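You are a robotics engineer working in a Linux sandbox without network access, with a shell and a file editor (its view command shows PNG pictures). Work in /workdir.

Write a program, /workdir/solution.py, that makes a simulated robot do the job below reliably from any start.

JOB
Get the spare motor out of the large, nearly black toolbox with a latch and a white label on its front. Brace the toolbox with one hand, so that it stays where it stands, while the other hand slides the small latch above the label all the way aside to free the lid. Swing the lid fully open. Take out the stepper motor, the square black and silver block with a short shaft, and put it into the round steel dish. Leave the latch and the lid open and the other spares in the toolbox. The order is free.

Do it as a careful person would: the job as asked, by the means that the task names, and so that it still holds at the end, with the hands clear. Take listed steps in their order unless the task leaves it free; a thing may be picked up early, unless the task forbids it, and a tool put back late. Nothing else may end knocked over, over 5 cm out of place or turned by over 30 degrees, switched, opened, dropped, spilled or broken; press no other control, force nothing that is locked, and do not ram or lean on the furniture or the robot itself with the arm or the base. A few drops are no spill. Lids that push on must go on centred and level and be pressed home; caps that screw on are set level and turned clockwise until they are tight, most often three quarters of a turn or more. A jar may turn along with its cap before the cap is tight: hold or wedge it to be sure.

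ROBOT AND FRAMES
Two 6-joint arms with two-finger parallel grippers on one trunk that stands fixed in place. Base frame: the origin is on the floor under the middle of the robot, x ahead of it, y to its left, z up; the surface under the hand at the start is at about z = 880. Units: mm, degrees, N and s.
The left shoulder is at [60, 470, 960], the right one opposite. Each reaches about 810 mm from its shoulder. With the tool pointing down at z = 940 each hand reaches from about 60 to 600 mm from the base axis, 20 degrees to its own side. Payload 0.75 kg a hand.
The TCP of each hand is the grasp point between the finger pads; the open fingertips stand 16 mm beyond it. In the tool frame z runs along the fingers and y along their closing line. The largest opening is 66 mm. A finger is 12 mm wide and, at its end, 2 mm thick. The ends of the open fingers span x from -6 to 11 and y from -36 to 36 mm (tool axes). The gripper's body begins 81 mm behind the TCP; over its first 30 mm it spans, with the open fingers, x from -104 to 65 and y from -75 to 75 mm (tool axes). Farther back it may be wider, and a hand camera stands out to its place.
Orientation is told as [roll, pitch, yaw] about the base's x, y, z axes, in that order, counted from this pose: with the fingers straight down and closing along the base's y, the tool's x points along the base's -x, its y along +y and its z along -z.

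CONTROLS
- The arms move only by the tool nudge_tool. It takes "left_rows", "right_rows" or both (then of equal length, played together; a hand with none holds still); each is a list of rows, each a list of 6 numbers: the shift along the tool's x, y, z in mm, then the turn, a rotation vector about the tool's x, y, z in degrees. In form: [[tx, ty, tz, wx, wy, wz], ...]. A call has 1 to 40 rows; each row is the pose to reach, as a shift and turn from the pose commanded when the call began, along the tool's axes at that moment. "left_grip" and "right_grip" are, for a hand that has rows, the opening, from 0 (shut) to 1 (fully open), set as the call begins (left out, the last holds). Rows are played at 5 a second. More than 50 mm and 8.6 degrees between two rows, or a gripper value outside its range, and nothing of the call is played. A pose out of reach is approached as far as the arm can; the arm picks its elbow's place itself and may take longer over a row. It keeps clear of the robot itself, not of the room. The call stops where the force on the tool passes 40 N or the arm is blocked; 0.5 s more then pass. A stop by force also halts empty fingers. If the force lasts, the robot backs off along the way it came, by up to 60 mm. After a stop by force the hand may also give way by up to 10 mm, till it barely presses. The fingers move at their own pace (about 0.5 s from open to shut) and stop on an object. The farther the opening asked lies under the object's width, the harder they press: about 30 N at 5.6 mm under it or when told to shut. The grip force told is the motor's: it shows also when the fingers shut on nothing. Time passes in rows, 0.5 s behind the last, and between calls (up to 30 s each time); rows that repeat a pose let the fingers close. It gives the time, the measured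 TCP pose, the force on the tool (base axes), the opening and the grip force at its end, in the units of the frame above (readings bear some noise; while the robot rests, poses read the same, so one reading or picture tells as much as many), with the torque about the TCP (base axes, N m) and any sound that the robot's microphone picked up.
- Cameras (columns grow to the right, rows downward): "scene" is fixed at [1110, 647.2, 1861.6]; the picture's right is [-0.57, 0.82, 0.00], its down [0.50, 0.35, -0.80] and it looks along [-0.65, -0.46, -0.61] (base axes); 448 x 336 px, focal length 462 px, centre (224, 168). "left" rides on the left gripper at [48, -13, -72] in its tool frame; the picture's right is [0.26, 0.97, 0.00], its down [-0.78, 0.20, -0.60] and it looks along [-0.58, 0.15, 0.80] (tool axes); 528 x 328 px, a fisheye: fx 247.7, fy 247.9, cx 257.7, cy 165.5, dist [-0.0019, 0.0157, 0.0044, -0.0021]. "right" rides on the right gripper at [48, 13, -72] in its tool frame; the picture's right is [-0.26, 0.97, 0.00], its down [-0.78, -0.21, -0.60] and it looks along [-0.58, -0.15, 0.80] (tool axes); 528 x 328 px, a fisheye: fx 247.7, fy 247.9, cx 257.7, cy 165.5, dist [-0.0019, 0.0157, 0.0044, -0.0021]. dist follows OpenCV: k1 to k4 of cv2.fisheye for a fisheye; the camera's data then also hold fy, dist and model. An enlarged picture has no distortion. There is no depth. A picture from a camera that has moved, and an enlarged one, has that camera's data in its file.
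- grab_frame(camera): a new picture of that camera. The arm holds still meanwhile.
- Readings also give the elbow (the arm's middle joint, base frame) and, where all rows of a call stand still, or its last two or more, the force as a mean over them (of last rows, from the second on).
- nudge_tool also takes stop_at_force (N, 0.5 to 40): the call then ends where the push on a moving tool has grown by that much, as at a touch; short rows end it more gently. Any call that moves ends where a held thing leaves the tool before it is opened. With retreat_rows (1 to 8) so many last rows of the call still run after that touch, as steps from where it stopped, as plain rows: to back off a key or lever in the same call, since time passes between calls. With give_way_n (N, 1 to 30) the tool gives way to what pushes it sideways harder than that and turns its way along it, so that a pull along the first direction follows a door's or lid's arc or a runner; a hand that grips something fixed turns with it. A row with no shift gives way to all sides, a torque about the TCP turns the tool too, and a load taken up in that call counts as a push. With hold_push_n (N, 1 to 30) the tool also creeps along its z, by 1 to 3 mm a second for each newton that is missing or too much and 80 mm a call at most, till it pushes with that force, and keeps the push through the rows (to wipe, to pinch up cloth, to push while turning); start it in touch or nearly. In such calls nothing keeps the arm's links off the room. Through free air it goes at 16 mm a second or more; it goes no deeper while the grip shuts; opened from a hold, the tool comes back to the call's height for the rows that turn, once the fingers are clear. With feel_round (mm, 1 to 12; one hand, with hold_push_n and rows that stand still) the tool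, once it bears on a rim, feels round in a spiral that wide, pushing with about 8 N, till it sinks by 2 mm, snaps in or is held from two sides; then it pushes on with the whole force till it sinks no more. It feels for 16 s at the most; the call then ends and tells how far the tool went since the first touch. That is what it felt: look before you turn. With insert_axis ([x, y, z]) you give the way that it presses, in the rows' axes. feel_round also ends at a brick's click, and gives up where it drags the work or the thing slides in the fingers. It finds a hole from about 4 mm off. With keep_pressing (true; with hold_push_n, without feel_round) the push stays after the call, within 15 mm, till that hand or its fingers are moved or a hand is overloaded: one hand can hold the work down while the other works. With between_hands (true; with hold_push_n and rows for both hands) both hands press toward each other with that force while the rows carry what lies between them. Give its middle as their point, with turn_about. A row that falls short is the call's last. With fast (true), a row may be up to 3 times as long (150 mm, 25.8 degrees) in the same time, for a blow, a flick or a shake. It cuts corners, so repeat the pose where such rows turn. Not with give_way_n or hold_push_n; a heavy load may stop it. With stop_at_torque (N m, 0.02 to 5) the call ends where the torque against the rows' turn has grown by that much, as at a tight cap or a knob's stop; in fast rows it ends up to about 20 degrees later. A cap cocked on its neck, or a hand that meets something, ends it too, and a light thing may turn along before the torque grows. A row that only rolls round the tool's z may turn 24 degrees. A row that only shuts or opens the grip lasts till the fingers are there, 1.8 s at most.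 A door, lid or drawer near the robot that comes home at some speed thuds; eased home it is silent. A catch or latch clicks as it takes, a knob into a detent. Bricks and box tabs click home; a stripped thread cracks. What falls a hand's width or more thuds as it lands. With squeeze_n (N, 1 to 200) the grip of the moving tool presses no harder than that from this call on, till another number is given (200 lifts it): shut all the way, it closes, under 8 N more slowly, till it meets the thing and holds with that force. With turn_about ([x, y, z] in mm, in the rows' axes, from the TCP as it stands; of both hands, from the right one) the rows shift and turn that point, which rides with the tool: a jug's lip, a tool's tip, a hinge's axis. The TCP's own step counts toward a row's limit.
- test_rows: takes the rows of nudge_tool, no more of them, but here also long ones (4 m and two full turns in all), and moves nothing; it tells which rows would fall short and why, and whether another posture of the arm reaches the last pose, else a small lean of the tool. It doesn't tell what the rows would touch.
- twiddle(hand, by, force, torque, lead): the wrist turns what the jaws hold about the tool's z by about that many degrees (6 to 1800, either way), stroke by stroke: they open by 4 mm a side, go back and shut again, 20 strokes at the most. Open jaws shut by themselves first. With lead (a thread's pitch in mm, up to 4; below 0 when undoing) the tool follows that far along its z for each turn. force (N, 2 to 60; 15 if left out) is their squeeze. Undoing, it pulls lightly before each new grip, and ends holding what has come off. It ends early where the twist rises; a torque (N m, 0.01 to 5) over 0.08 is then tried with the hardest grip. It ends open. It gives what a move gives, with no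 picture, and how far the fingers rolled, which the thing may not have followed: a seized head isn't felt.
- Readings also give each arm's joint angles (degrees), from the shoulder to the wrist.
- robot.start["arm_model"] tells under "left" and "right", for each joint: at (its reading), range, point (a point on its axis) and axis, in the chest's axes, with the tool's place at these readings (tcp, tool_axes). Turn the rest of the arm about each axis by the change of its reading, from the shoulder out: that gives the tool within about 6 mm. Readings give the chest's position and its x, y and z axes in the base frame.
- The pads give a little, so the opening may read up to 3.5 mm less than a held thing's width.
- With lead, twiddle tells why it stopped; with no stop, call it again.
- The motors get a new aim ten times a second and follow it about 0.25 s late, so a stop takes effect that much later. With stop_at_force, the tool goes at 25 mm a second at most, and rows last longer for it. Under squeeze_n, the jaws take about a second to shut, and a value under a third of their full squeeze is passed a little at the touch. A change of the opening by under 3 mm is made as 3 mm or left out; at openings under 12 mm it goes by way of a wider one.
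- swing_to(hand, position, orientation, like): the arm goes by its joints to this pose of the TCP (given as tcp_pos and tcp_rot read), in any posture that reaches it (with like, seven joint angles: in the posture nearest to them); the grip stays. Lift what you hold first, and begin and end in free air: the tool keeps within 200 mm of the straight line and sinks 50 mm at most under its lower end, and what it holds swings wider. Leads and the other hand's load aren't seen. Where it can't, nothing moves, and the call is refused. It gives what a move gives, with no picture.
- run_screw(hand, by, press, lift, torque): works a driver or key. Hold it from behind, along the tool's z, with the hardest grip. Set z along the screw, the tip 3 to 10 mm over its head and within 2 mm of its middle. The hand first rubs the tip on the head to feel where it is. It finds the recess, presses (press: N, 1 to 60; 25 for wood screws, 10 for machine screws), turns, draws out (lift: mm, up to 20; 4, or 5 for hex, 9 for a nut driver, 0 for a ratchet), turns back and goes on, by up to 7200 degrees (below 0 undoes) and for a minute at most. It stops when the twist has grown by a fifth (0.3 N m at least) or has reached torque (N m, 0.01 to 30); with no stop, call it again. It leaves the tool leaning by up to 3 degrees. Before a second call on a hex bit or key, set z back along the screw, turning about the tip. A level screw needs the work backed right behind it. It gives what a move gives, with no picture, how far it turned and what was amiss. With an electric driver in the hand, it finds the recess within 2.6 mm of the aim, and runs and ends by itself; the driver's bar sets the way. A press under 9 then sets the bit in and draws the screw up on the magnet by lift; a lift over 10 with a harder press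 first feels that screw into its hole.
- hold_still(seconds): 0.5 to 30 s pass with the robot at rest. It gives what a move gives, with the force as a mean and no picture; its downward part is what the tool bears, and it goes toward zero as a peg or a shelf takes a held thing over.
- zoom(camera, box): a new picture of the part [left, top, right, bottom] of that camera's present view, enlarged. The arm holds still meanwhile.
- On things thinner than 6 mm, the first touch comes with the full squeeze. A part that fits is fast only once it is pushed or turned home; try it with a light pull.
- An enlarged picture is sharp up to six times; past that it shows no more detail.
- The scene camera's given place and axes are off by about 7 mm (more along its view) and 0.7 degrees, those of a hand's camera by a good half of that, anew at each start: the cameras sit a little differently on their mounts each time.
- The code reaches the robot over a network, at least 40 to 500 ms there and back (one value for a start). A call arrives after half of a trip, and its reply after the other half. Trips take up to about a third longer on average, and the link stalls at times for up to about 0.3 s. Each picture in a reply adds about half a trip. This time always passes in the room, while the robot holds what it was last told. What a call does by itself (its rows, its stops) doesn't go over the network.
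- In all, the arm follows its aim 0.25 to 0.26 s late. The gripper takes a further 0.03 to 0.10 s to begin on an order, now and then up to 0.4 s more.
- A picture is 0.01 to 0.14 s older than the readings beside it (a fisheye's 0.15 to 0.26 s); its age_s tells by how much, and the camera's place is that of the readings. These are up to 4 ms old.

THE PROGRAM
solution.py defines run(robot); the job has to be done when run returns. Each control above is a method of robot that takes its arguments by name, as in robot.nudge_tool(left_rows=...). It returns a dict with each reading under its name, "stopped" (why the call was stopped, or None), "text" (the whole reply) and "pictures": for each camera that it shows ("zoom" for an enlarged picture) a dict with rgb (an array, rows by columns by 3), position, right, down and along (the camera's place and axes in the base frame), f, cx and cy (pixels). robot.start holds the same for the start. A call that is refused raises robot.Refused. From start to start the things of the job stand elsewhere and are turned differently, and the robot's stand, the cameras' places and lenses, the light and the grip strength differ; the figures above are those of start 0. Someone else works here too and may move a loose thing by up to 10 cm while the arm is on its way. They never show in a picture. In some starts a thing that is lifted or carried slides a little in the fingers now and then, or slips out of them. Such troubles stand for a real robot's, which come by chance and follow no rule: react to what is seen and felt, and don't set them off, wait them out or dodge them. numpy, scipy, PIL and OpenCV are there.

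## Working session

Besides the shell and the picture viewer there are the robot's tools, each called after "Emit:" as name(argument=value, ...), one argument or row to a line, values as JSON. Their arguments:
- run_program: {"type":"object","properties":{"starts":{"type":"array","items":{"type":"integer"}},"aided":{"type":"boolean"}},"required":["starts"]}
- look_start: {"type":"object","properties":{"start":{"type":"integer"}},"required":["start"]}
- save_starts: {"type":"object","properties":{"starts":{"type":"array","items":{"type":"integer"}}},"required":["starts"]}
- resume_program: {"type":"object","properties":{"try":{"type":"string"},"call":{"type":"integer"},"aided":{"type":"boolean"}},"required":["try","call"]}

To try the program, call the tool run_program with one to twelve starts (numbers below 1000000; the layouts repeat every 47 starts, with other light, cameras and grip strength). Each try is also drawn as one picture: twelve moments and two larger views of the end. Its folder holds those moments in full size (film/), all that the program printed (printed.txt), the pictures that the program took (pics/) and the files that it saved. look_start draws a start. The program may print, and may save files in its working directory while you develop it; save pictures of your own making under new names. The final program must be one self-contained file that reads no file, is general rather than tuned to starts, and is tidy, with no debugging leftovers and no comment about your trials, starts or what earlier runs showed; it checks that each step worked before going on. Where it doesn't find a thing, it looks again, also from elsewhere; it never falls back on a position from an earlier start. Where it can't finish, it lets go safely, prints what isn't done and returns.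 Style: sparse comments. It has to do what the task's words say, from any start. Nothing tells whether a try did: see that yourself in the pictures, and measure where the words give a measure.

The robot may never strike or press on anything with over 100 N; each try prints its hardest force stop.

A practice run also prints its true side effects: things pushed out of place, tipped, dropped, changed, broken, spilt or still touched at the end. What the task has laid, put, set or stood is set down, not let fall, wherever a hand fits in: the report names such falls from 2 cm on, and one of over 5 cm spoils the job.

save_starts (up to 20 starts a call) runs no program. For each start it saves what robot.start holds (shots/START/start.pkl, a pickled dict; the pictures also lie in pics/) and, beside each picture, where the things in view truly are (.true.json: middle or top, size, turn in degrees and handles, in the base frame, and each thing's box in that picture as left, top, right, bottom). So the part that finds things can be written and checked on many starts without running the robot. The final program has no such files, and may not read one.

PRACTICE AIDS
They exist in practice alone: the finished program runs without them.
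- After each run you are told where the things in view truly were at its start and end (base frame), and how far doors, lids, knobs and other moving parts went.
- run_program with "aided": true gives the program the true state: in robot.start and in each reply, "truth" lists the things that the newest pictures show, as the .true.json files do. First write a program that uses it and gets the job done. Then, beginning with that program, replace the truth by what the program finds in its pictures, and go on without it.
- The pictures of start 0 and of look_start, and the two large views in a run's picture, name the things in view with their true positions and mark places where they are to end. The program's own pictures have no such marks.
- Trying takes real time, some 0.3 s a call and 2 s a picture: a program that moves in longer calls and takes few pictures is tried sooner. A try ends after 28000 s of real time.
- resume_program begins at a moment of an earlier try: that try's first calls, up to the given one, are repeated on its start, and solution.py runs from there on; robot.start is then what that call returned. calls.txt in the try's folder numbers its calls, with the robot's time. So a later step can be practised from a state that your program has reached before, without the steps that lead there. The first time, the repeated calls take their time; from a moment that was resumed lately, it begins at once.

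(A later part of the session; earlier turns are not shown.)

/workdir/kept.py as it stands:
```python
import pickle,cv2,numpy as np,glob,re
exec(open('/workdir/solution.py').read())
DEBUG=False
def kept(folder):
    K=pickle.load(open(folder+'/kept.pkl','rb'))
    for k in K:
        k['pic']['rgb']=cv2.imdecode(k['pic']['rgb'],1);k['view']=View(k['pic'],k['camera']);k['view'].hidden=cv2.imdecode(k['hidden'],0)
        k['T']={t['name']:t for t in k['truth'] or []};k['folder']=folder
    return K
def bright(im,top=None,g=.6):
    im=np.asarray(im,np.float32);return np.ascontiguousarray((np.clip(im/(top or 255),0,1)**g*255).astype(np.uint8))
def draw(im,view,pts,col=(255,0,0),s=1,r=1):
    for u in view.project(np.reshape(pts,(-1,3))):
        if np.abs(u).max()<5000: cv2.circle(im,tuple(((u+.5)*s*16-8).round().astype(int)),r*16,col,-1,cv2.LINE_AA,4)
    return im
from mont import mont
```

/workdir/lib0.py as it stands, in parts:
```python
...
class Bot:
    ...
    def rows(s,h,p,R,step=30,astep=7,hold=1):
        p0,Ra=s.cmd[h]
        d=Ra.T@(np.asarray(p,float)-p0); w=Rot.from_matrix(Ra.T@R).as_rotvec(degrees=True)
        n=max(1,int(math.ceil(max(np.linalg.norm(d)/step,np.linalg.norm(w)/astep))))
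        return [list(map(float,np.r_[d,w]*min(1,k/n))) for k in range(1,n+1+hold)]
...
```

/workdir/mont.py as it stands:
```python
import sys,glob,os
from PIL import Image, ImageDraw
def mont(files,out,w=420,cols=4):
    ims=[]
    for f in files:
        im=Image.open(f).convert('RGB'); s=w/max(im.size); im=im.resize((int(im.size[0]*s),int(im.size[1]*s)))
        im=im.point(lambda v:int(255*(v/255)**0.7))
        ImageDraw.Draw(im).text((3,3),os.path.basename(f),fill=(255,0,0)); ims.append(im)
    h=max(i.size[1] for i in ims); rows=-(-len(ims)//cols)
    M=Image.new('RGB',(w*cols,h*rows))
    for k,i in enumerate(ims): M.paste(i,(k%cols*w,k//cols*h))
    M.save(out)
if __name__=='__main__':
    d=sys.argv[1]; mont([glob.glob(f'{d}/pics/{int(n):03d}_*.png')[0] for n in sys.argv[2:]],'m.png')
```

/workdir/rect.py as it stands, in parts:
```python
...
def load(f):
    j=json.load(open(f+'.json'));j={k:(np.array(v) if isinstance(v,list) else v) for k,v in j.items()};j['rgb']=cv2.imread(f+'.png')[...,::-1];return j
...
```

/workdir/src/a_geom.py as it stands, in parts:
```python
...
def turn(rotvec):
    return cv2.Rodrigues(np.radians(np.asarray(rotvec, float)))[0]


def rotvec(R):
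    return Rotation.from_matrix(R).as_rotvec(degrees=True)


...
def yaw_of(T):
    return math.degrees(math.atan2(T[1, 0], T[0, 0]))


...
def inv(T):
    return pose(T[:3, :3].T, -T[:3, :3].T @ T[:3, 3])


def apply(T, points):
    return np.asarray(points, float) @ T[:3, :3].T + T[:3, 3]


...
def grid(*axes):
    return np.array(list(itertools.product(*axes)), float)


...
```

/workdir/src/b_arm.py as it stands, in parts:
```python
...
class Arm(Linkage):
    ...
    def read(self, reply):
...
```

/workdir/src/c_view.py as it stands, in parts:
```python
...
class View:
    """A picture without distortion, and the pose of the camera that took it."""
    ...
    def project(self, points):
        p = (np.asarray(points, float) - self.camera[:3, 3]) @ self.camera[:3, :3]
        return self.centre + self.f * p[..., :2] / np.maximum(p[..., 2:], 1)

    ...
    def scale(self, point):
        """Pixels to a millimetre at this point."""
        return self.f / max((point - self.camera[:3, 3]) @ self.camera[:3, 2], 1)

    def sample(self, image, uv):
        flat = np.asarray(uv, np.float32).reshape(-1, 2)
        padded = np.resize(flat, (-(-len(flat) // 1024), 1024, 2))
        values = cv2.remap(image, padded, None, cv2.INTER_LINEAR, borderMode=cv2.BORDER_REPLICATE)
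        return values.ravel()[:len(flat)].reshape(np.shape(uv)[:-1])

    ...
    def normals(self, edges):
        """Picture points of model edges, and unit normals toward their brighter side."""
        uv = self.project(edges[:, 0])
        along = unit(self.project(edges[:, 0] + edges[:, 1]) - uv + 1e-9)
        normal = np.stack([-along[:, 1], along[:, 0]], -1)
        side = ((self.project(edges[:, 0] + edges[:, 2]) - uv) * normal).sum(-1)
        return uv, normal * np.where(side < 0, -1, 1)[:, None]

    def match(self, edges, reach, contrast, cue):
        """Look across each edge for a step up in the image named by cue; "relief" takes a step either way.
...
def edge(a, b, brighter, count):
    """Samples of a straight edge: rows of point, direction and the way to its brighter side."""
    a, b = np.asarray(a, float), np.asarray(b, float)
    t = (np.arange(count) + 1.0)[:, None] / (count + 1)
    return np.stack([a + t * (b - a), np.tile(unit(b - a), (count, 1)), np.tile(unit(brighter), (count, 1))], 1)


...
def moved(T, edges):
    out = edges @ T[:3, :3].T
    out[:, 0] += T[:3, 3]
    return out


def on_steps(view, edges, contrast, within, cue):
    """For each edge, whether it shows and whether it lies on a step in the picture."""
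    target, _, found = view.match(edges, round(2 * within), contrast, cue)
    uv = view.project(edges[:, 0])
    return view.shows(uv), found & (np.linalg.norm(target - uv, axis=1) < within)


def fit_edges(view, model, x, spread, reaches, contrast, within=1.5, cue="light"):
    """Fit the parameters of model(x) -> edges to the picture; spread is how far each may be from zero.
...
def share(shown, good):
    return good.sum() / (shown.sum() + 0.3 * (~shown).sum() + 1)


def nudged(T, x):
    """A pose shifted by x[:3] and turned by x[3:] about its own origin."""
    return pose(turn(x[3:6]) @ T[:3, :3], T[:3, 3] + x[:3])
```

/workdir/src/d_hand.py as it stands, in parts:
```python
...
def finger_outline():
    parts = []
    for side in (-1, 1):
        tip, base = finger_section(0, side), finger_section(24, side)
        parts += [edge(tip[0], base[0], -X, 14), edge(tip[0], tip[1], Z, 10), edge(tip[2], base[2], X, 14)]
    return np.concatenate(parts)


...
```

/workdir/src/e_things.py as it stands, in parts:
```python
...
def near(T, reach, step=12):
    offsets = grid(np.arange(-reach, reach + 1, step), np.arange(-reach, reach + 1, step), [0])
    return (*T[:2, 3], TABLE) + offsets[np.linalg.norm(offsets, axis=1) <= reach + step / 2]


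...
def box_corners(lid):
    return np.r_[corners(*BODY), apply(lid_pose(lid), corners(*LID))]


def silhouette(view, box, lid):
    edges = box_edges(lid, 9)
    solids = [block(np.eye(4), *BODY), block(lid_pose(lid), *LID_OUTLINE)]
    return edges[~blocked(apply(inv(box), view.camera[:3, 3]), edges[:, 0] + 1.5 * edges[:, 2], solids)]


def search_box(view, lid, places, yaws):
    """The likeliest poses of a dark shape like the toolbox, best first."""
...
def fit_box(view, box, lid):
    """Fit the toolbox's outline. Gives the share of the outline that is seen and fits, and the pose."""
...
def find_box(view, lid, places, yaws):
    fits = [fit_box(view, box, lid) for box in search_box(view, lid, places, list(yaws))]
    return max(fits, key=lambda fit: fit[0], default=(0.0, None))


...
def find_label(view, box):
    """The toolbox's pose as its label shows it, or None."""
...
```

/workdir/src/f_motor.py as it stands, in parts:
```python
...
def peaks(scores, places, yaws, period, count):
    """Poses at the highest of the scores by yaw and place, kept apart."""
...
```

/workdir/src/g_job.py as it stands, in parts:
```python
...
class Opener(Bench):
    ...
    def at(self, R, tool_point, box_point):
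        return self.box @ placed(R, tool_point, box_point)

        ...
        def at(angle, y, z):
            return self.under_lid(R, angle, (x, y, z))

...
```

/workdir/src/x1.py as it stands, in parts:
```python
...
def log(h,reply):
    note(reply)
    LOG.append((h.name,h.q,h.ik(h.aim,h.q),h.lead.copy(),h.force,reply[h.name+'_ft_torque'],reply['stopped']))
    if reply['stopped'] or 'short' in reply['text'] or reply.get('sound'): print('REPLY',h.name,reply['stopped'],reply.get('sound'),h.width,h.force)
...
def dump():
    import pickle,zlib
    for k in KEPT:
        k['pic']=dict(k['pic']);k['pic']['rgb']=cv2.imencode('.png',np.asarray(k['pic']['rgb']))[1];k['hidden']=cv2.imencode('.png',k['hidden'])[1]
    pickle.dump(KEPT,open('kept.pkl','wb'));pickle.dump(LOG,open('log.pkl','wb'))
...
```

View /workdir/m.png

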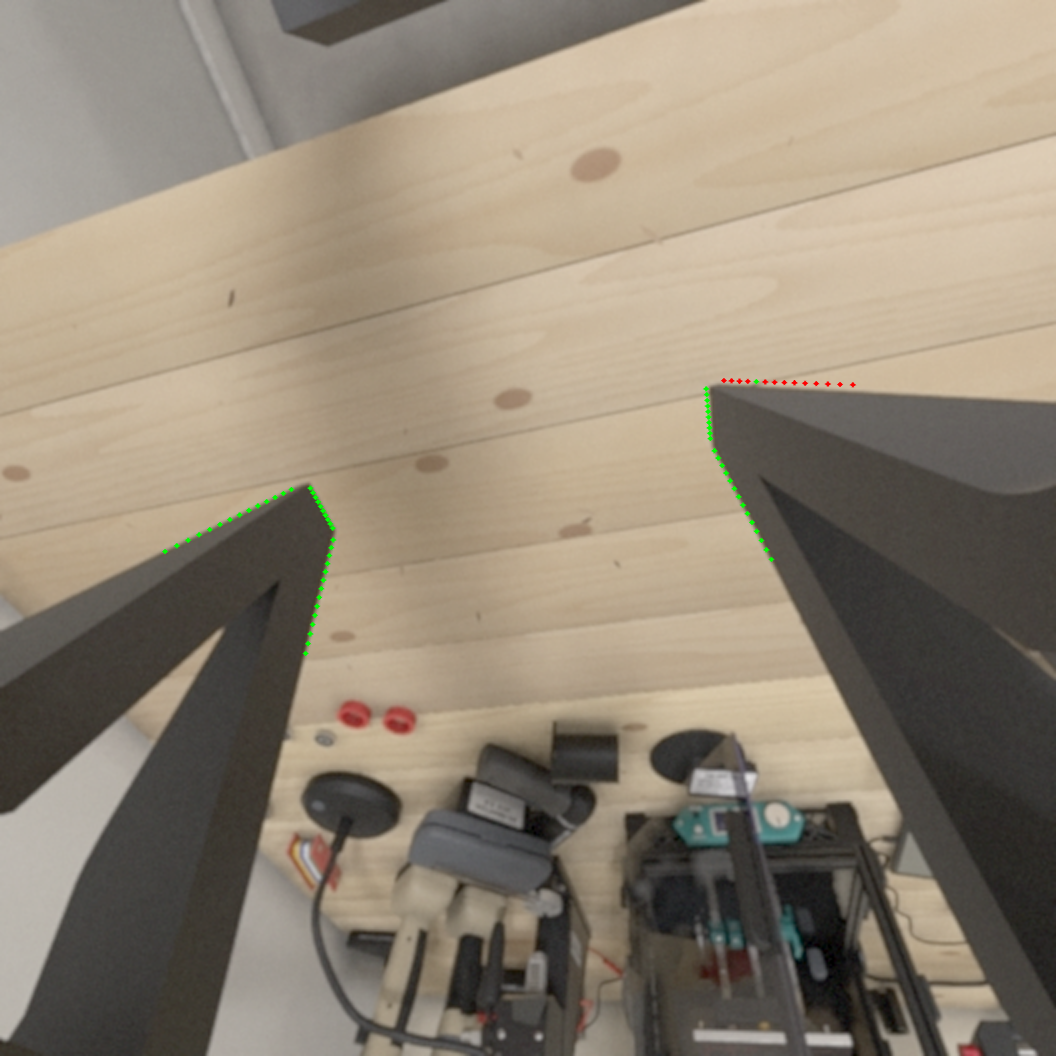

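```bash
cd /workdir && cat > t81.py <<'E'
exec(open('kept.py').read())
import sys,json,os
outline_=finger_outline()
seen=set();rows=[]
from PIL import Image
for d in sorted(glob.glob('runs/0[3-6]*_start*'),reverse=True):
    st=d.split('start')[1]
    if st in seen or not os.path.exists(d+'/kept.pkl'): continue
    try: K=pickle.load(open(d+'/kept.pkl','rb'))
    except Exception: continue
    seen.add(st);last={}
    for k in K[:8]:
        if k['box'] is None and k['hand']!='scene' and abs(k['pic']['f']-286)<40 and not cv2.imdecode(k['hidden'],0).any(): last[k['hand']]=k
    for h,k in last.items():
        k['pic']['rgb']=cv2.imdecode(k['pic']['rgb'],1)
        rows.append((st,h,k['pic'],inv(k['tool'])@k['camera']))
pickle.dump(rows,open('calibs.pkl','wb'));print(len(rows))
E
python3 t81.py; ls -la calibs.pkl; cat > t82.py <<'E'
exec(open('kept.py').read())
outline_=finger_outline()
R=pickle.load(open('calibs.pkl','rb'))
out=[]
for st,h,pic,cam in R:
    view=View(pic,cam)
    uv, normal = view.normals(outline_)
    guesses = grid(range(-10, 11), range(-10, 11), range(-10, 11, 2)) @ cam[:3, :3].T
    uv = view.project(outline_[::2, 0] - guesses[:, None])
    step = view.sample(view.tone, uv + 4 * normal[::2]) - view.sample(view.tone, uv - 4 * normal[::2])
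    start = np.r_[guesses[np.clip(step, -0.3, 0.6).sum(1).argmax()], 0, 0, 0]
    model=lambda x: moved(cam @ inv(nudged(cam, x)), outline_)
    res=[]
    for s in (0.1,0.3,0.6):
        x, _, good = fit_edges(view, model,start, [5, 5, 5, s,s,s], (8, 4, 2), 0.3)
        t,n,f=view.match(model(x),4,0.3,'light');r=((view.project(model(x)[:,0])-t)*n).sum(1)
        res.append(np.r_[x,good.reshape(2,-1).mean(1).min(),np.sqrt(np.mean(r[f]**2))])
    out.append(res)
    if res[0][6]<0.97: print(st,h,*[r.round(2) for r in res],sep=' ')
out=np.array(out);ok=out[:,2,6]>0.85
for i in range(3): print(out[ok,i].mean(0).round(2),out[ok,i].std(0).round(2))
E
python3 t82.py
```

```text
218
-rw-r--r-- 1 agent agent 182448421 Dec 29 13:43 calibs.pkl
629 right [-5.04  1.8   1.73  0.06 -0.   -0.1   0.63  1.07] [-4.7   1.59  1.99  0.27 -0.02 -0.55  1.    0.16] [-4.6   1.46  1.99  0.22 -0.08 -0.61  1.    0.16]
509 left [ 4.48  4.23 -1.92  0.08  0.   -0.12  0.95  0.39] [ 4.4   4.13 -2.    0.16  0.05 -0.3   0.97  0.22] [ 4.3   4.01 -2.04  0.12  0.12 -0.35  0.97  0.21]
502 right [ 1.93 -3.5  -1.82 -0.   -0.01  0.01  0.92  0.19] [ 1.96 -3.44 -1.79  0.02 -0.04  0.04  0.92  0.18] [ 2.01 -3.31 -1.72  0.08 -0.09  0.08  0.92  0.17]
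499 left [-3.41  2.22  2.46  0.08 -0.   -0.14  0.95  0.64] [-3.27  2.01  2.61  0.17 -0.13 -0.48  1.    0.2 ] [-3.08  1.76  2.78  0.07 -0.3  -0.58  1.    0.16]
508 left [ 3.24  1.83  0.69  0.   -0.   -0.01  0.95  0.22] [ 3.27  1.75  0.73 -0.03 -0.03 -0.04  0.95  0.22] [ 3.28  1.59  0.78 -0.1  -0.06 -0.09  0.95  0.2 ]
146 left [-5.53 -0.89  4.53  0.09 -0.01 -0.14  0.95  0.65] [-5.51 -0.99  4.47  0.25 -0.1  -0.47  0.97  0.17] [-5.45 -0.92  4.48  0.3  -0.14 -0.46  0.97  0.16]
145 left [-6.95  3.43 11.24  0.02 -0.01 -0.04  0.92  0.2 ] [-6.92  3.4  11.26  0.02 -0.03 -0.06  0.92  0.19] [-6.93  3.34 11.27 -0.01 -0.04 -0.09  0.92  0.18]
179 left [ 1.73 -4.03 -6.09  0.    0.01  0.    0.89  0.57] [ 1.69 -3.97 -6.13  0.03  0.04  0.02  0.89  0.57] [ 1.66 -3.89 -6.18  0.06  0.07  0.04  0.89  0.58]
485 left [-6.51  3.86  7.51  0.02 -0.01 -0.06  0.87  0.48] [-6.48  3.71  7.56 -0.04 -0.05 -0.13  0.87  0.51] [-6.45  3.52  7.61 -0.13 -0.08 -0.18  0.87  0.48]
514 left [-1.13 -3.71  2.58  0.06  0.   -0.11  0.95  0.6 ] [-1.24 -3.74  2.53  0.13  0.07 -0.23  0.95  0.18] [-1.36 -3.81  2.51  0.1   0.16 -0.27  0.95  0.17]
511 left [-1.83 -2.4   5.32 -0.07 -0.01  0.13  0.87  0.59] [-1.76 -2.21  5.33 -0.08 -0.02  0.32  0.87  0.55] [-1.66 -1.87  5.27  0.08 -0.06  0.45  0.87  0.55]
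510 right [ 2.22 -0.99 -2.19  0.03 -0.   -0.04  0.92  0.16] [ 2.24 -0.9  -2.18  0.1  -0.01 -0.04  0.92  0.13] [ 2.25 -0.71 -2.12  0.18 -0.04  0.01  0.92  0.12]
510 left [-3.67  3.54  1.34  0.05 -0.   -0.12  0.92  0.26] [-3.58  3.37  1.43  0.02 -0.08 -0.25  0.92  0.15] [-3.48  3.07  1.56 -0.11 -0.19 -0.34  0.92  0.14]
501 right [-2.45  3.44  2.88 -0.1  -0.    0.15  0.92  0.54] [-2.51  3.42  2.77 -0.3  -0.02  0.41  0.95  0.18] [-2.45  3.27  2.75 -0.39 -0.05  0.38  0.95  0.15]
498 right [-3.18 -0.77  3.28 -0.05 -0.01  0.09  0.92  0.2 ] [-3.1  -0.76  3.32 -0.1  -0.09  0.16  0.92  0.13] [-2.94 -0.82  3.4  -0.13 -0.21  0.15  0.92  0.11]
498 left [ 9.11 -3.17  0.31  0.05  0.01 -0.06  0.92  0.71] [ 8.93 -3.21  0.18  0.1   0.13 -0.15  0.92  0.68] [ 8.63 -3.31  0.02  0.06  0.36 -0.19  0.92  0.67]
497 left [-1.89  1.6   5.1   0.03 -0.   -0.03  0.37  1.58] [-1.7   1.35  5.82  0.36 -0.09 -0.67  1.    0.23] [-1.49  1.2   5.99  0.32 -0.28 -0.76  1.    0.2 ]
496 left [ 1.22  1.16  5.84  0.08 -0.   -0.12  0.92  0.8 ] [ 1.28  1.16  5.87  0.16 -0.07 -0.21  0.95  0.77] [ 1.4   1.19  5.94  0.18 -0.17 -0.21  0.95  0.76]
487 left [ 0.91 -2.01 -1.91  0.07 -0.   -0.11  0.95  0.36] [ 0.79 -1.99 -2.06  0.19  0.06 -0.25  0.95  0.19] [ 0.66 -1.88 -2.17  0.26  0.16 -0.24  0.95  0.41]
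515 left [ 2.95 -3.96 -2.44 -0.07  0.    0.12  0.89  0.48] [ 2.96 -3.94 -2.45 -0.15  0.03  0.23  0.87  0.47] [ 2.93 -3.9  -2.49 -0.15  0.06  0.25  0.87  0.47]
476 right [ 0.26  1.43 -0.9   0.04  0.   -0.08  0.89  0.56] [ 0.21  1.36 -0.96  0.06  0.07 -0.17  0.89  0.54] [ 0.11  1.23 -1.06  0.01  0.16 -0.22  0.89  0.54]
421 left [-1.62 -2.2   2.62  0.    0.    0.    0.92  0.98] [-1.63 -2.17  2.6   0.02  0.02  0.01  0.92  0.98] [-1.67 -2.11  2.56  0.04  0.05  0.03  0.92  0.98]
405 left [ 1.86 -1.16  2.6  -0.04  0.01  0.07  0.89  0.17] [ 1.8  -1.06  2.55 -0.03  0.07  0.14  0.89  0.15] [ 1.72 -0.93  2.46  0.03  0.15  0.18  0.89  0.14]
378 left [-3.24  0.04  4.46  0.    0.    0.01  0.92  0.16] [-3.24  0.11  4.44  0.04  0.01  0.03  0.92  0.16] [-3.24  0.23  4.4   0.1   0.02  0.06  0.92  0.15]
330 right [ 4.99  1.91 -1.24 -0.07  0.    0.08  0.89  0.85] [ 4.92  2.01 -1.43 -0.39 -0.05  0.55  1.    0.15] [ 5.04  1.96 -1.38 -0.45 -0.15  0.57  1.    0.12]
268 right [ 3.78 -5.07  1.31 -0.02  0.01  0.04  0.89  0.36] [ 3.68 -4.99  1.26  0.    0.08  0.09  0.89  0.36] [ 3.53 -4.84  1.18  0.06  0.2   0.14  0.89  0.36]
259 left [-0.73 -2.19  1.92  0.08 -0.   -0.12  0.95  0.36] [-0.8  -2.26  1.88  0.16  0.02 -0.29  0.95  0.19] [-0.83 -2.27  1.87  0.17  0.04 -0.31  0.95  0.18]
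240 left [-3.8  -0.62  4.86  0.01  0.   -0.01  0.95  0.14] [-3.83 -0.61  4.84  0.02  0.02 -0.02  0.95  0.14] [-3.84 -0.58  4.82  0.03  0.04 -0.01  0.95  0.15]
237 left [ 2.63 -0.2  -5.08  0.08  0.   -0.12  0.95  0.37] [ 2.69 -0.25 -5.13  0.18 -0.05 -0.29  0.95  0.18] [ 2.81 -0.21 -5.07  0.21 -0.14 -0.31  0.95  0.17]
195 left [ 1.03 -1.7  -2.01  0.09 -0.   -0.14  0.95  0.53] [ 0.92 -1.76 -2.15  0.26  0.04 -0.42  0.97  0.14] [ 0.82 -1.72 -2.22  0.29  0.11 -0.43  0.97  0.13]
144 right [-5.33 -4.56  5.35  0.04 -0.01 -0.06  0.89  0.22] [-5.23 -4.47  5.42  0.11 -0.1  -0.07  0.89  0.19] [-5.12 -4.23  5.53  0.23 -0.21 -0.01  0.89  0.18]
140 right [-6.27  0.01  1.41  0.05 -0.   -0.12  0.95  0.27] [-6.18 -0.17  1.45  0.03 -0.04 -0.26  0.95  0.16] [-6.09 -0.45  1.41 -0.11 -0.09 -0.35  0.95  0.15]
139 left [ 0.32 -0.   -3.3  -0.01 -0.    0.    0.89  0.8 ] [ 0.33 -0.05 -3.28 -0.03 -0.01 -0.01  0.89  0.81] [ 0.36 -0.14 -3.24 -0.07 -0.04 -0.03  0.89  0.79]
138 left [ 2.2  -0.89 -1.3   0.06  0.   -0.1   0.95  0.6 ] [ 2.14 -0.92 -1.32  0.12  0.03 -0.21  0.95  0.21] [ 2.09 -0.93 -1.35  0.13  0.07 -0.22  0.92  0.57]
129 left [ 0.94 -0.95 -0.37  0.09  0.01 -0.14  0.95  0.59] [ 1.07 -0.95 -0.37  0.29 -0.11 -0.4   0.95  0.2 ] [ 1.34 -0.82 -0.27  0.38 -0.3  -0.4   0.95  0.16]
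127 right [ 3.56 -0.91 -4.68  0.02 -0.01 -0.02  0.95  0.19] [ 3.7  -0.89 -4.58  0.04 -0.11 -0.04  0.95  0.17] [ 3.94 -0.83 -4.43  0.07 -0.29 -0.03  0.95  0.15]
127 left [ 3.04  1.2  -1.35  0.06 -0.   -0.08  0.84  0.96] [ 2.8   1.03 -1.5   0.35  0.07 -0.58  1.    0.25] [ 2.55  0.91 -1.63  0.34  0.25 -0.68  1.    0.18]
126 right [  7.65   2.09 -10.63   0.03  -0.01  -0.05   0.92   0.17] [  7.75   2.11 -10.59   0.07  -0.06  -0.09   0.92   0.15] [  7.89   2.17 -10.5    0.11  -0.16  -0.09   0.92   0.15]
125 right [ 2.79 -1.47  1.87 -0.07  0.    0.12  0.92  0.39] [ 2.55 -1.39  1.76 -0.15  0.15  0.29  0.92  0.19] [ 2.22 -1.26  1.58 -0.11  0.4   0.36  0.92  0.13]
118 left [-2.56  2.21  6.8   0.08 -0.   -0.13  0.95  0.3 ] [-2.54  2.11  6.83  0.11 -0.04 -0.28  0.95  0.17] [-2.5   1.97  6.89  0.06 -0.09 -0.34  0.95  0.15]
[ 0.48 -0.18 -0.25  0.   -0.   -0.    0.98  0.31] [3.59 2.56 3.88 0.06 0.01 0.09 0.06 0.2 ]
[ 0.49 -0.17 -0.25  0.02 -0.01 -0.01  0.99  0.19] [3.57 2.51 3.88 0.13 0.07 0.23 0.03 0.12]
[ 0.49 -0.15 -0.24  0.03 -0.02 -0.01  0.98  0.18] [3.54 2.42 3.88 0.17 0.16 0.26 0.03 0.12]
```

```bash
cd /workdir && rm calibs.pkl; cat > t83.py <<'E'
exec(open('kept.py').read())
K=kept('runs/060_start624')
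k=[k for k in K if k['stage']=='latch' and k['hand']=='left'][0]
view=k['view'];box=k['box']
cands=search_box(view,0,near(box,60,10),list(yaw_of(box)+np.arange(-12,13,4)))
ims=[]
for c in cands:
    q,seen=fit_box(view,c,0)
    tool=box@inv(seen)@k['tool']
    print(round(q,2),(tool-k['tool'])[:3,3].round(1),rotvec(tool[:3,:3]@k['tool'][:3,:3].T).round(1))
    s=2
    im=cv2.resize(bright(view.rgb),None,fx=s,fy=s,interpolation=cv2.INTER_CUBIC)
    im[cv2.resize(view.hidden,None,fx=s,fy=s)>0]//=2
    e=moved(seen,silhouette(view,seen,0));sh,g=on_steps(view,e,0.18,max(1.5,3*view.scale(seen[:3,3])),'glow')
    draw(im,view,e[g,0],(0,255,0),s,2);draw(im,view,e[~g,0],(255,0,0),s,2)
    ims.append(im[500:,:800])
cv2.imwrite('m.png',np.vstack(ims)[...,::-1]);print(view.f,view.size,view.scale(box[:3,3]))
E
python3 t83.py; grep -h -A1 "^  outline" runs/05[2-8]*/out.txt | grep anchor | awk '{print $(NF-1)}' | sort -n | uniq -c | tr '\n' ' '
```

```text
0.68 [-11.8  35.3  24.6] [-1.3  2.5  1.3]
216.8 [528 528] 0.6267936580282409
      1 4       1 5       2 6       1 7       5 8       3 9       3 10       2 11       3 12       2 13       2 14       2 15       1 18       2 20       1 21       1 24       1 25       3 29       2 31       1 32       1 33       1 34       1 37       3 38       1 39       2 40       1 41       1 44       2 47       1 50       1 54 
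```

View /workdir/m.png

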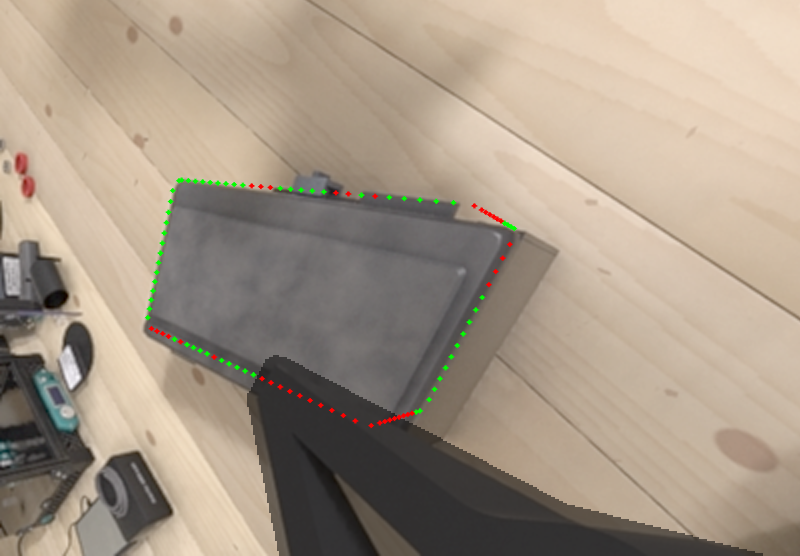

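```bash
cd /workdir && cat > t84.py <<'E'
exec(open('kept.py').read())
import os
rows=[];seen=set()
for d in sorted(glob.glob('runs/0[2-6]*_start*'),reverse=True):
    st=d.split('start')[1]
    if st in seen or not os.path.exists(d+'/kept.pkl') or not os.path.exists(d+'/out.txt'): continue
    m=re.search(r'^latch (\w+)',open(d+'/out.txt').read(),re.M)
    if not m: continue
    try: K=pickle.load(open(d+'/kept.pkl','rb'))
    except Exception: continue
    L=[k for k in K if k['stage']=='latch']
    H=[k for k in L if k['hand']!=m[1]]
    if not H or 'qs' not in H[0]: continue
    seen.add(st);k=H[0];k['st']=st;k['d']=d;k['first']=L[0]
    rows.append(k)
print(len(rows))
for i in range(0,len(rows),30): pickle.dump(rows[i:i+30],open('braces%d.pkl'%(i//30),'wb'))
E
python3 t84.py; ls -la braces*; cat > bl.py <<'E'
exec(open('kept.py').read())
def load():
    R=sum([pickle.load(open(f,'rb')) for f in sorted(glob.glob('braces*.pkl'))],[])
    for k in R:
        for j in (k,k['first']):
            j['pic']['rgb']=cv2.imdecode(j['pic']['rgb'],1);j['view']=View(j['pic'],j['camera']);j['view'].hidden=cv2.imdecode(j['hidden'],0)
    return R
def tile(k,seen,text,w=300,edges=None):
    view=k['view'];s=2
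    im=cv2.resize(bright(view.rgb),None,fx=s,fy=s,interpolation=cv2.INTER_CUBIC)
    e=moved(seen,silhouette(view,seen,0));sh,g=on_steps(view,e,0.18,max(1.5,3*view.scale(seen[:3,3])),'glow')
    uv=view.project(apply(seen,box_corners(0)))*s;c=(uv.max(0)+uv.min(0))/2;h=np.ptp(uv,axis=0).max()*0.62
    r=max(1,round(h/170))
    draw(im,view,e[g,0],(0,255,0),s,r);draw(im,view,e[~g,0],(255,0,0),s,r)
    if edges is not None: draw(im,view,moved(seen,edges)[:,0],(0,200,255),s,r)
    im=cv2.resize(cv2.getRectSubPix(im,(int(2*h),int(2*h)),tuple(map(float,c))),(w,w),interpolation=cv2.INTER_AREA)
    cv2.putText(im,text,(2,12),0,0.42,(0,0,255),1,cv2.LINE_AA);return im
def sheet(ims,cols=6,out='m.png'):
    ims=ims+[ims[0]*0]*(-len(ims)%cols)
    cv2.imwrite(out,np.vstack([np.hstack(ims[i:i+cols]) for i in range(0,len(ims),cols)])[...,::-1])
E
cat > t85.py <<'E'
exec(open('bl.py').read())
R=load();out=[];lab=[]
for k in R:
    view,box=k['view'],k['box']
    q,seen=find_box(view,0,near(box,60,10),yaw_of(box)+np.arange(-12,13,4))
    if seen is None: print(k['st'],'none');continue
    cam=box@inv(seen)@view.camera;rd=k['reading']@inv(k['tool'])@view.camera
    out.append((k['st'],k['hand'],q,(cam-rd)[:3,3],rotvec(cam[:3,:3]@rd[:3,:3].T),seen,k))
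    f=k['first'];s2=find_label(f['view'],f['box'])
    if s2 is not None:
        c=f['box']@inv(s2)@f['view'].camera;rd=f['reading']@inv(f['tool'])@f['view'].camera
        lab.append(np.r_[(c-rd)[:3,3],rotvec(c[:3,:3]@rd[:3,:3].T)])
print('label',np.mean(lab,0),np.std(lab,0),np.abs(lab).max(0))
out.sort(key=lambda o:-o[3][2])
print(len(out),' '.join('%s%s:%.2f/%.0f'%(o[0],o[1][0],o[2],o[3][2]) for o in out))
sheet([tile(o[6],o[5],'%s %.2f %s'%(o[0],o[2],o[3].round())) for o in out[:24]])
E
python3 t85.py
```

```text
133
-rw-r--r-- 1 agent agent 22398650 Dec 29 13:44 braces0.pkl
-rw-r--r-- 1 agent agent 22995608 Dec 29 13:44 braces1.pkl
-rw-r--r-- 1 agent agent 22441149 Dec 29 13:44 braces2.pkl
-rw-r--r-- 1 agent agent 22418851 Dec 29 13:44 braces3.pkl
-rw-r--r-- 1 agent agent  9978386 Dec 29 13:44 braces4.pkl
label [ 1.51  3.51 -4.48  0.46 -0.45  0.21] [11.39  8.5   3.82  2.07  1.84  2.66] [32.72 27.65 15.64  4.64  5.66  6.86]
133 506l:0.63/44 260l:0.58/33 624l:0.68/26 491r:0.44/26 508l:0.79/25 475l:0.66/25 193l:0.62/25 146r:0.73/23 130l:0.54/22 505l:0.72/22 240l:0.64/22 237l:0.61/20 479l:0.73/20 330l:0.63/19 413l:0.67/18 108l:0.71/18 319l:0.69/17 107l:0.61/17 472l:0.65/16 495l:0.55/16 378l:0.60/15 131l:0.73/15 507l:0.74/15 105l:0.74/14 129l:0.72/14 498l:0.56/13 499l:0.54/11 142l:0.77/10 291l:0.66/9 122l:0.63/9 485r:0.65/9 111r:0.79/9 488l:0.71/8 629l:0.62/8 112l:0.64/8 141l:0.67/7 487r:0.87/7 476l:0.84/6 125l:0.66/6 133r:0.46/6 490r:0.88/5 118r:0.80/5 321r:0.77/5 492r:0.77/4 481l:0.83/4 117l:0.71/4 233l:0.55/4 515l:0.60/4 421l:0.64/3 320l:0.66/3 327l:0.64/3 139l:0.77/3 501l:0.56/3 283l:0.48/3 119l:0.85/3 190l:0.81/3 115r:0.81/2 316r:0.76/2 504r:0.51/2 121r:0.88/2 213l:0.87/2 106l:0.89/2 109r:0.75/2 226l:0.69/2 510r:0.80/1 114r:0.89/1 101r:0.73/1 482l:0.86/1 103l:0.68/1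 143l:0.82/1 126l:0.84/1 493l:0.51/0 189l:0.58/-1 127l:0.70/-1 186l:0.76/-1 0l:0.88/-1 509r:0.65/-1 110l:0.77/-1 486l:0.77/-2 401l:0.82/-2 613l:0.76/-2 12l:0.85/-2 100l:0.80/-2 128r:0.65/-2 511r:0.81/-2 503l:0.67/-2 377l:0.87/-3 134r:0.73/-3 116l:0.85/-3 483l:0.68/-3 138l:0.75/-3 514l:0.74/-3 268l:0.68/-4 516l:0.80/-4 102l:0.81/-4 236l:0.85/-5 477r:0.73/-5 140l:0.79/-6 502l:0.86/-6 273l:0.66/-6 276r:0.74/-6 497r:0.82/-6 135r:0.74/-6 405l:0.81/-7 179l:0.56/-7 480l:0.56/-7 42r:0.73/-7 123l:0.80/-7 259r:0.73/-8 473l:0.66/-8 400r:0.77/-8 311l:0.80/-8 144l:0.68/-8 470l:0.66/-9 478l:0.65/-10 195r:0.54/-10 494r:0.45/-10 132l:0.73/-10 512r:0.67/-11 113r:0.70/-12 414l:0.68/-13 120l:0.66/-13 496l:0.68/-13 124l:0.79/-15 104l:0.55/-15 145l:0.73/-18 474l:0.70/-19 282l:0.66/-20 489r:0.54/-21 406l:0.64/-21 136r:0.35/-25 500l:0.59/-26 312l:0.67/-27
```

View /workdir/m.png

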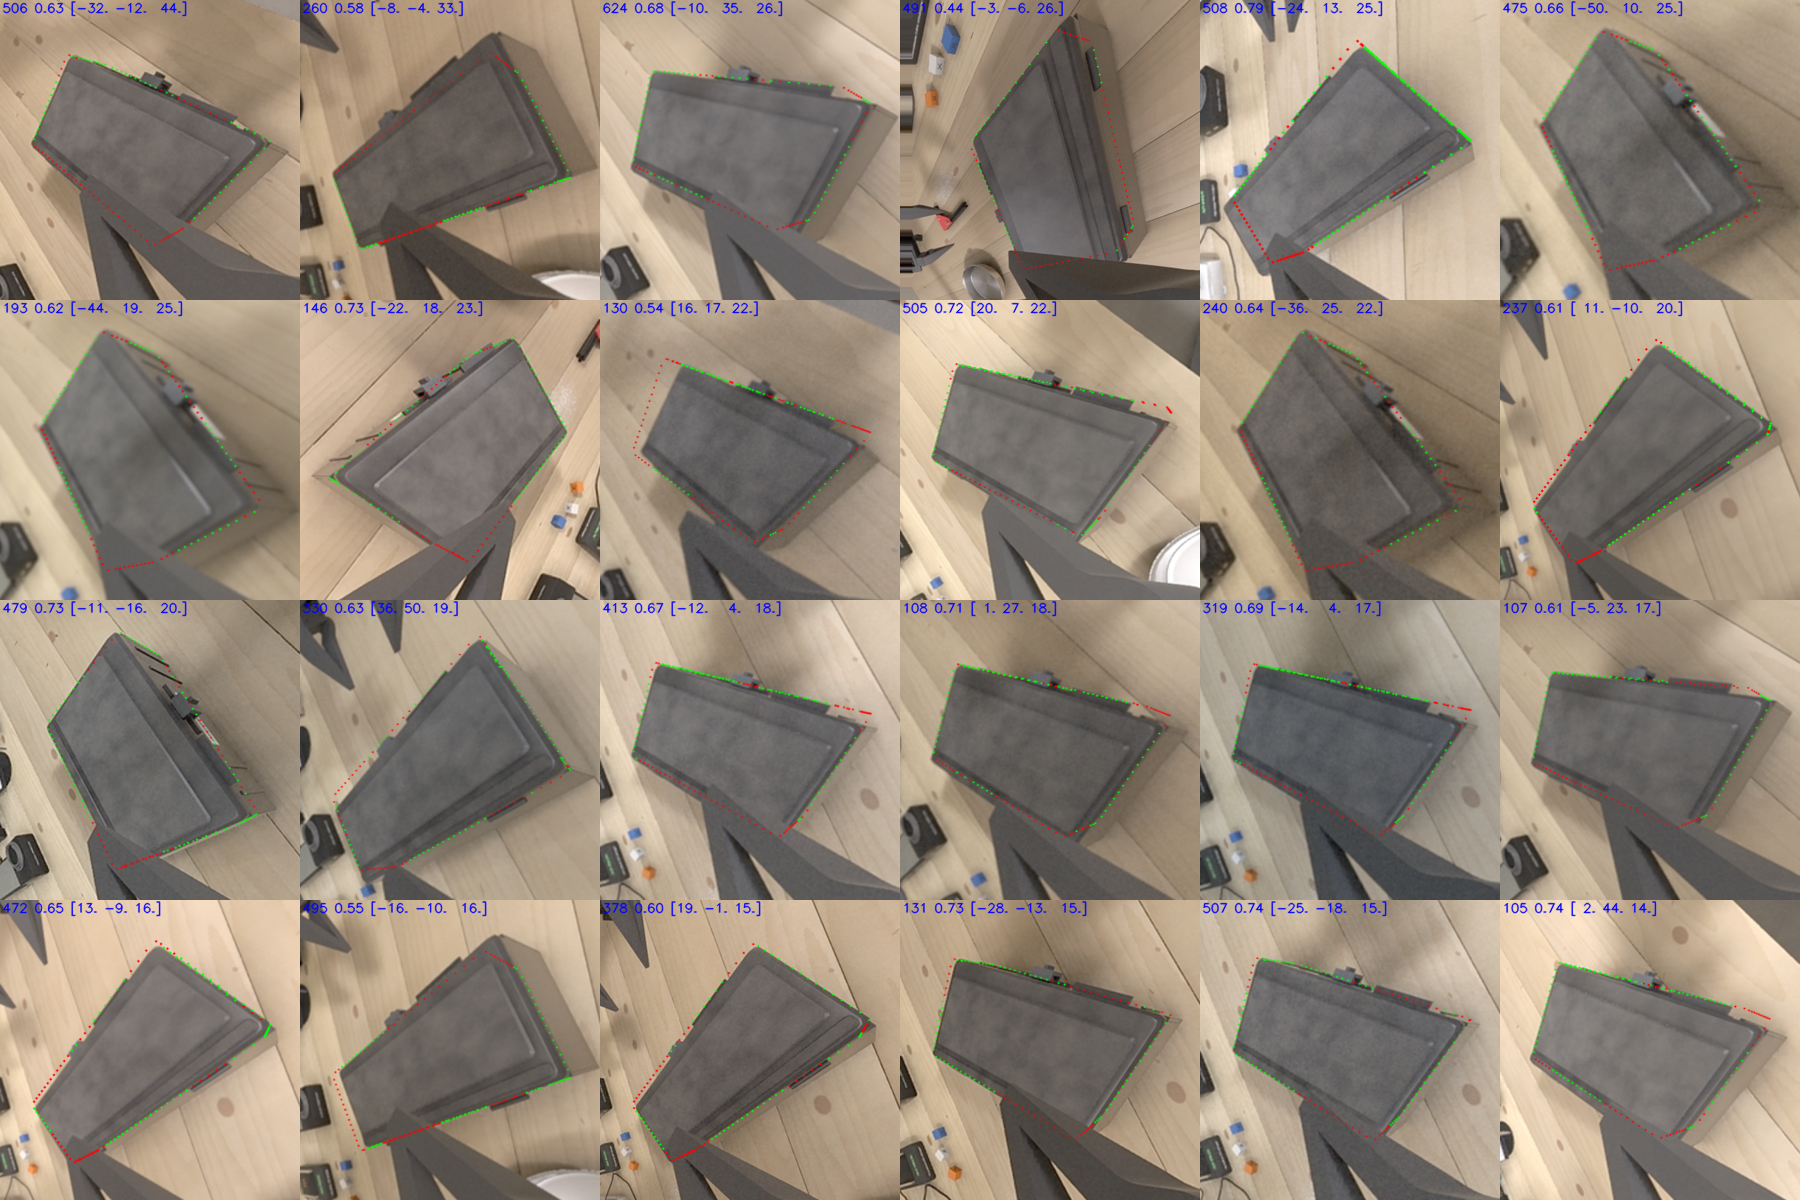

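```bash
cd /workdir && cat > rim.py <<'E'
RZ,RI=97.0,1.0
def rim_edges(spacing=7):
    a,b,c,d=np.array([[-115+RI,-63+RI,RZ],[115-RI,-63+RI,RZ],[115-RI,67-RI,RZ],[-115+RI,67-RI,RZ]])
    e=np.concatenate([edge(p,q,o,round(math.dist(p,q)/spacing)) for p,q,o in ((a,b,-Y),(b,c,X),(c,d,Y),(d,a,-X))])
    x,y=e[:,0,0],e[:,0,1]
    return e[~((y<-60)&((np.abs(x)<15)|(np.abs(x+58)<30)))]
def wobbled(view,box,x):
    """pose as seen, if the camera were shifted by x[:3], turned by x[3:]"""
    return view.camera@inv(nudged(view.camera,x))@box
def fit_rim(view,box,start,spread):
    rim=rim_edges();scale=view.scale(box[:3,3])
    x=start
    for reaches in ((16,10),(6,4,2.5)):
        edges=rim
        x,shown,good=fit_edges(view,lambda x:moved(wobbled(view,box,x),edges),x,spread,scale*np.array(reaches),0.18,max(1.5,2*scale),'glow')
    return share(shown,good),x
def search_rim2(view,box,count=6):
    rim=rim_edges(16);shine=np.log(view.glow+12)
    places=near(box,66,6);yaws=yaw_of(box)+np.arange(-12,13,3);scores=[]
    for yaw in yaws:
        inside,outside=(view.at(shine,places[:,None]+(rim[:,0]+d*rim[:,2])@turn(yaw*Z).T,np.nan) for d in (-8,8))
        scores.append(np.nan_to_num(np.clip(outside-inside,-0.3,0.6),nan=0.2).mean(1))
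    return list(peaks(np.array(scores),places,yaws,360,count))
def find_lid(view,box,spread):
    fits=[]
    for c in search_rim2(view,box):
        cam=box@inv(c)@view.camera
        start=np.r_[(cam-view.camera)[:3,3],rotvec(cam[:3,:3]@view.camera[:3,:3].T)]
        fits.append(fit_rim(view,box,start,spread))
    q,x=max(fits,key=lambda f:f[0])
    return q,wobbled(view,box,x),x
E
cat > t86.py <<'E'
exec(open('bl.py').read());exec(open('rim.py').read())
import time
R=load();out=[];t=time.time()
for k in R:
    view,box=k['view'],k['box']
    q,seen,x=find_lid(view,box,[30,30,20,4,4,5])
    cam=box@inv(seen)@view.camera;rd=k['reading']@inv(k['tool'])@view.camera
    out.append((k['st'],k['hand'],q,(cam-rd)[:3,3],rotvec(cam[:3,:3]@rd[:3,:3].T),seen,k))
print((time.time()-t)/len(R))
A=np.array([np.r_[o[3],o[4],o[2]] for o in out]);print(np.median(A,0),A.std(0))
out.sort(key=lambda o:-abs(o[3][2]+4))
print(len(out),' '.join('%s%s:%.2f/%.0f'%(o[0],o[1][0],o[2],o[3][2]) for o in out[:60]))
sheet([tile(o[6],o[5],'%s %.2f %s'%(o[0],o[2],o[3].round()),edges=rim_edges()) for o in out[:18]+out[-6:]])
E
python3 t86.py
```

```text
0.0929037950988999
[ 2.44  4.44 -4.34 -0.19  0.52  0.31  0.87] [12.31 10.21  8.66  2.13  2.25  1.63  0.08]
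133 143l:0.71/-46 42r:0.74/37 312l:0.79/-24 130l:0.90/16 496l:0.57/-22 122l:0.88/12 498l:0.89/10 406l:0.81/-18 112l:0.63/10 488l:0.62/9 141l:0.82/-17 120l:0.60/-17 470l:0.81/-17 629l:0.57/9 500l:0.79/-17 476l:0.91/9 124l:0.79/-17 480l:0.85/-16 102l:0.88/-16 478l:0.91/-16 506l:0.83/7 377l:0.56/-15 474l:0.92/-14 145l:0.90/-14 125l:0.83/-13 482l:0.80/-13 400r:0.76/-13 507l:0.84/5 624l:0.87/5 144l:0.77/-12 481l:0.90/4 282l:0.84/-12 140l:0.80/-12 126l:0.88/4 236l:0.89/4 12l:0.87/-11 142l:0.90/-11 505l:0.87/3 489r:0.67/-11 276r:0.69/-11 501l:0.91/3 113r:0.71/-10 401l:0.65/2 483l:0.87/2 233l:0.87/2 107l:0.87/2 129l:0.87/2 486l:0.88/2 119l:0.62/2 327l:0.88/2 106l:0.85/-10 509r:0.74/2 511r:0.89/-10 128r:0.89/-10 0l:0.87/-9 320l:0.89/1 421l:0.89/1 136r:0.71/-9 179l:0.90/1 132l:0.87/1
```

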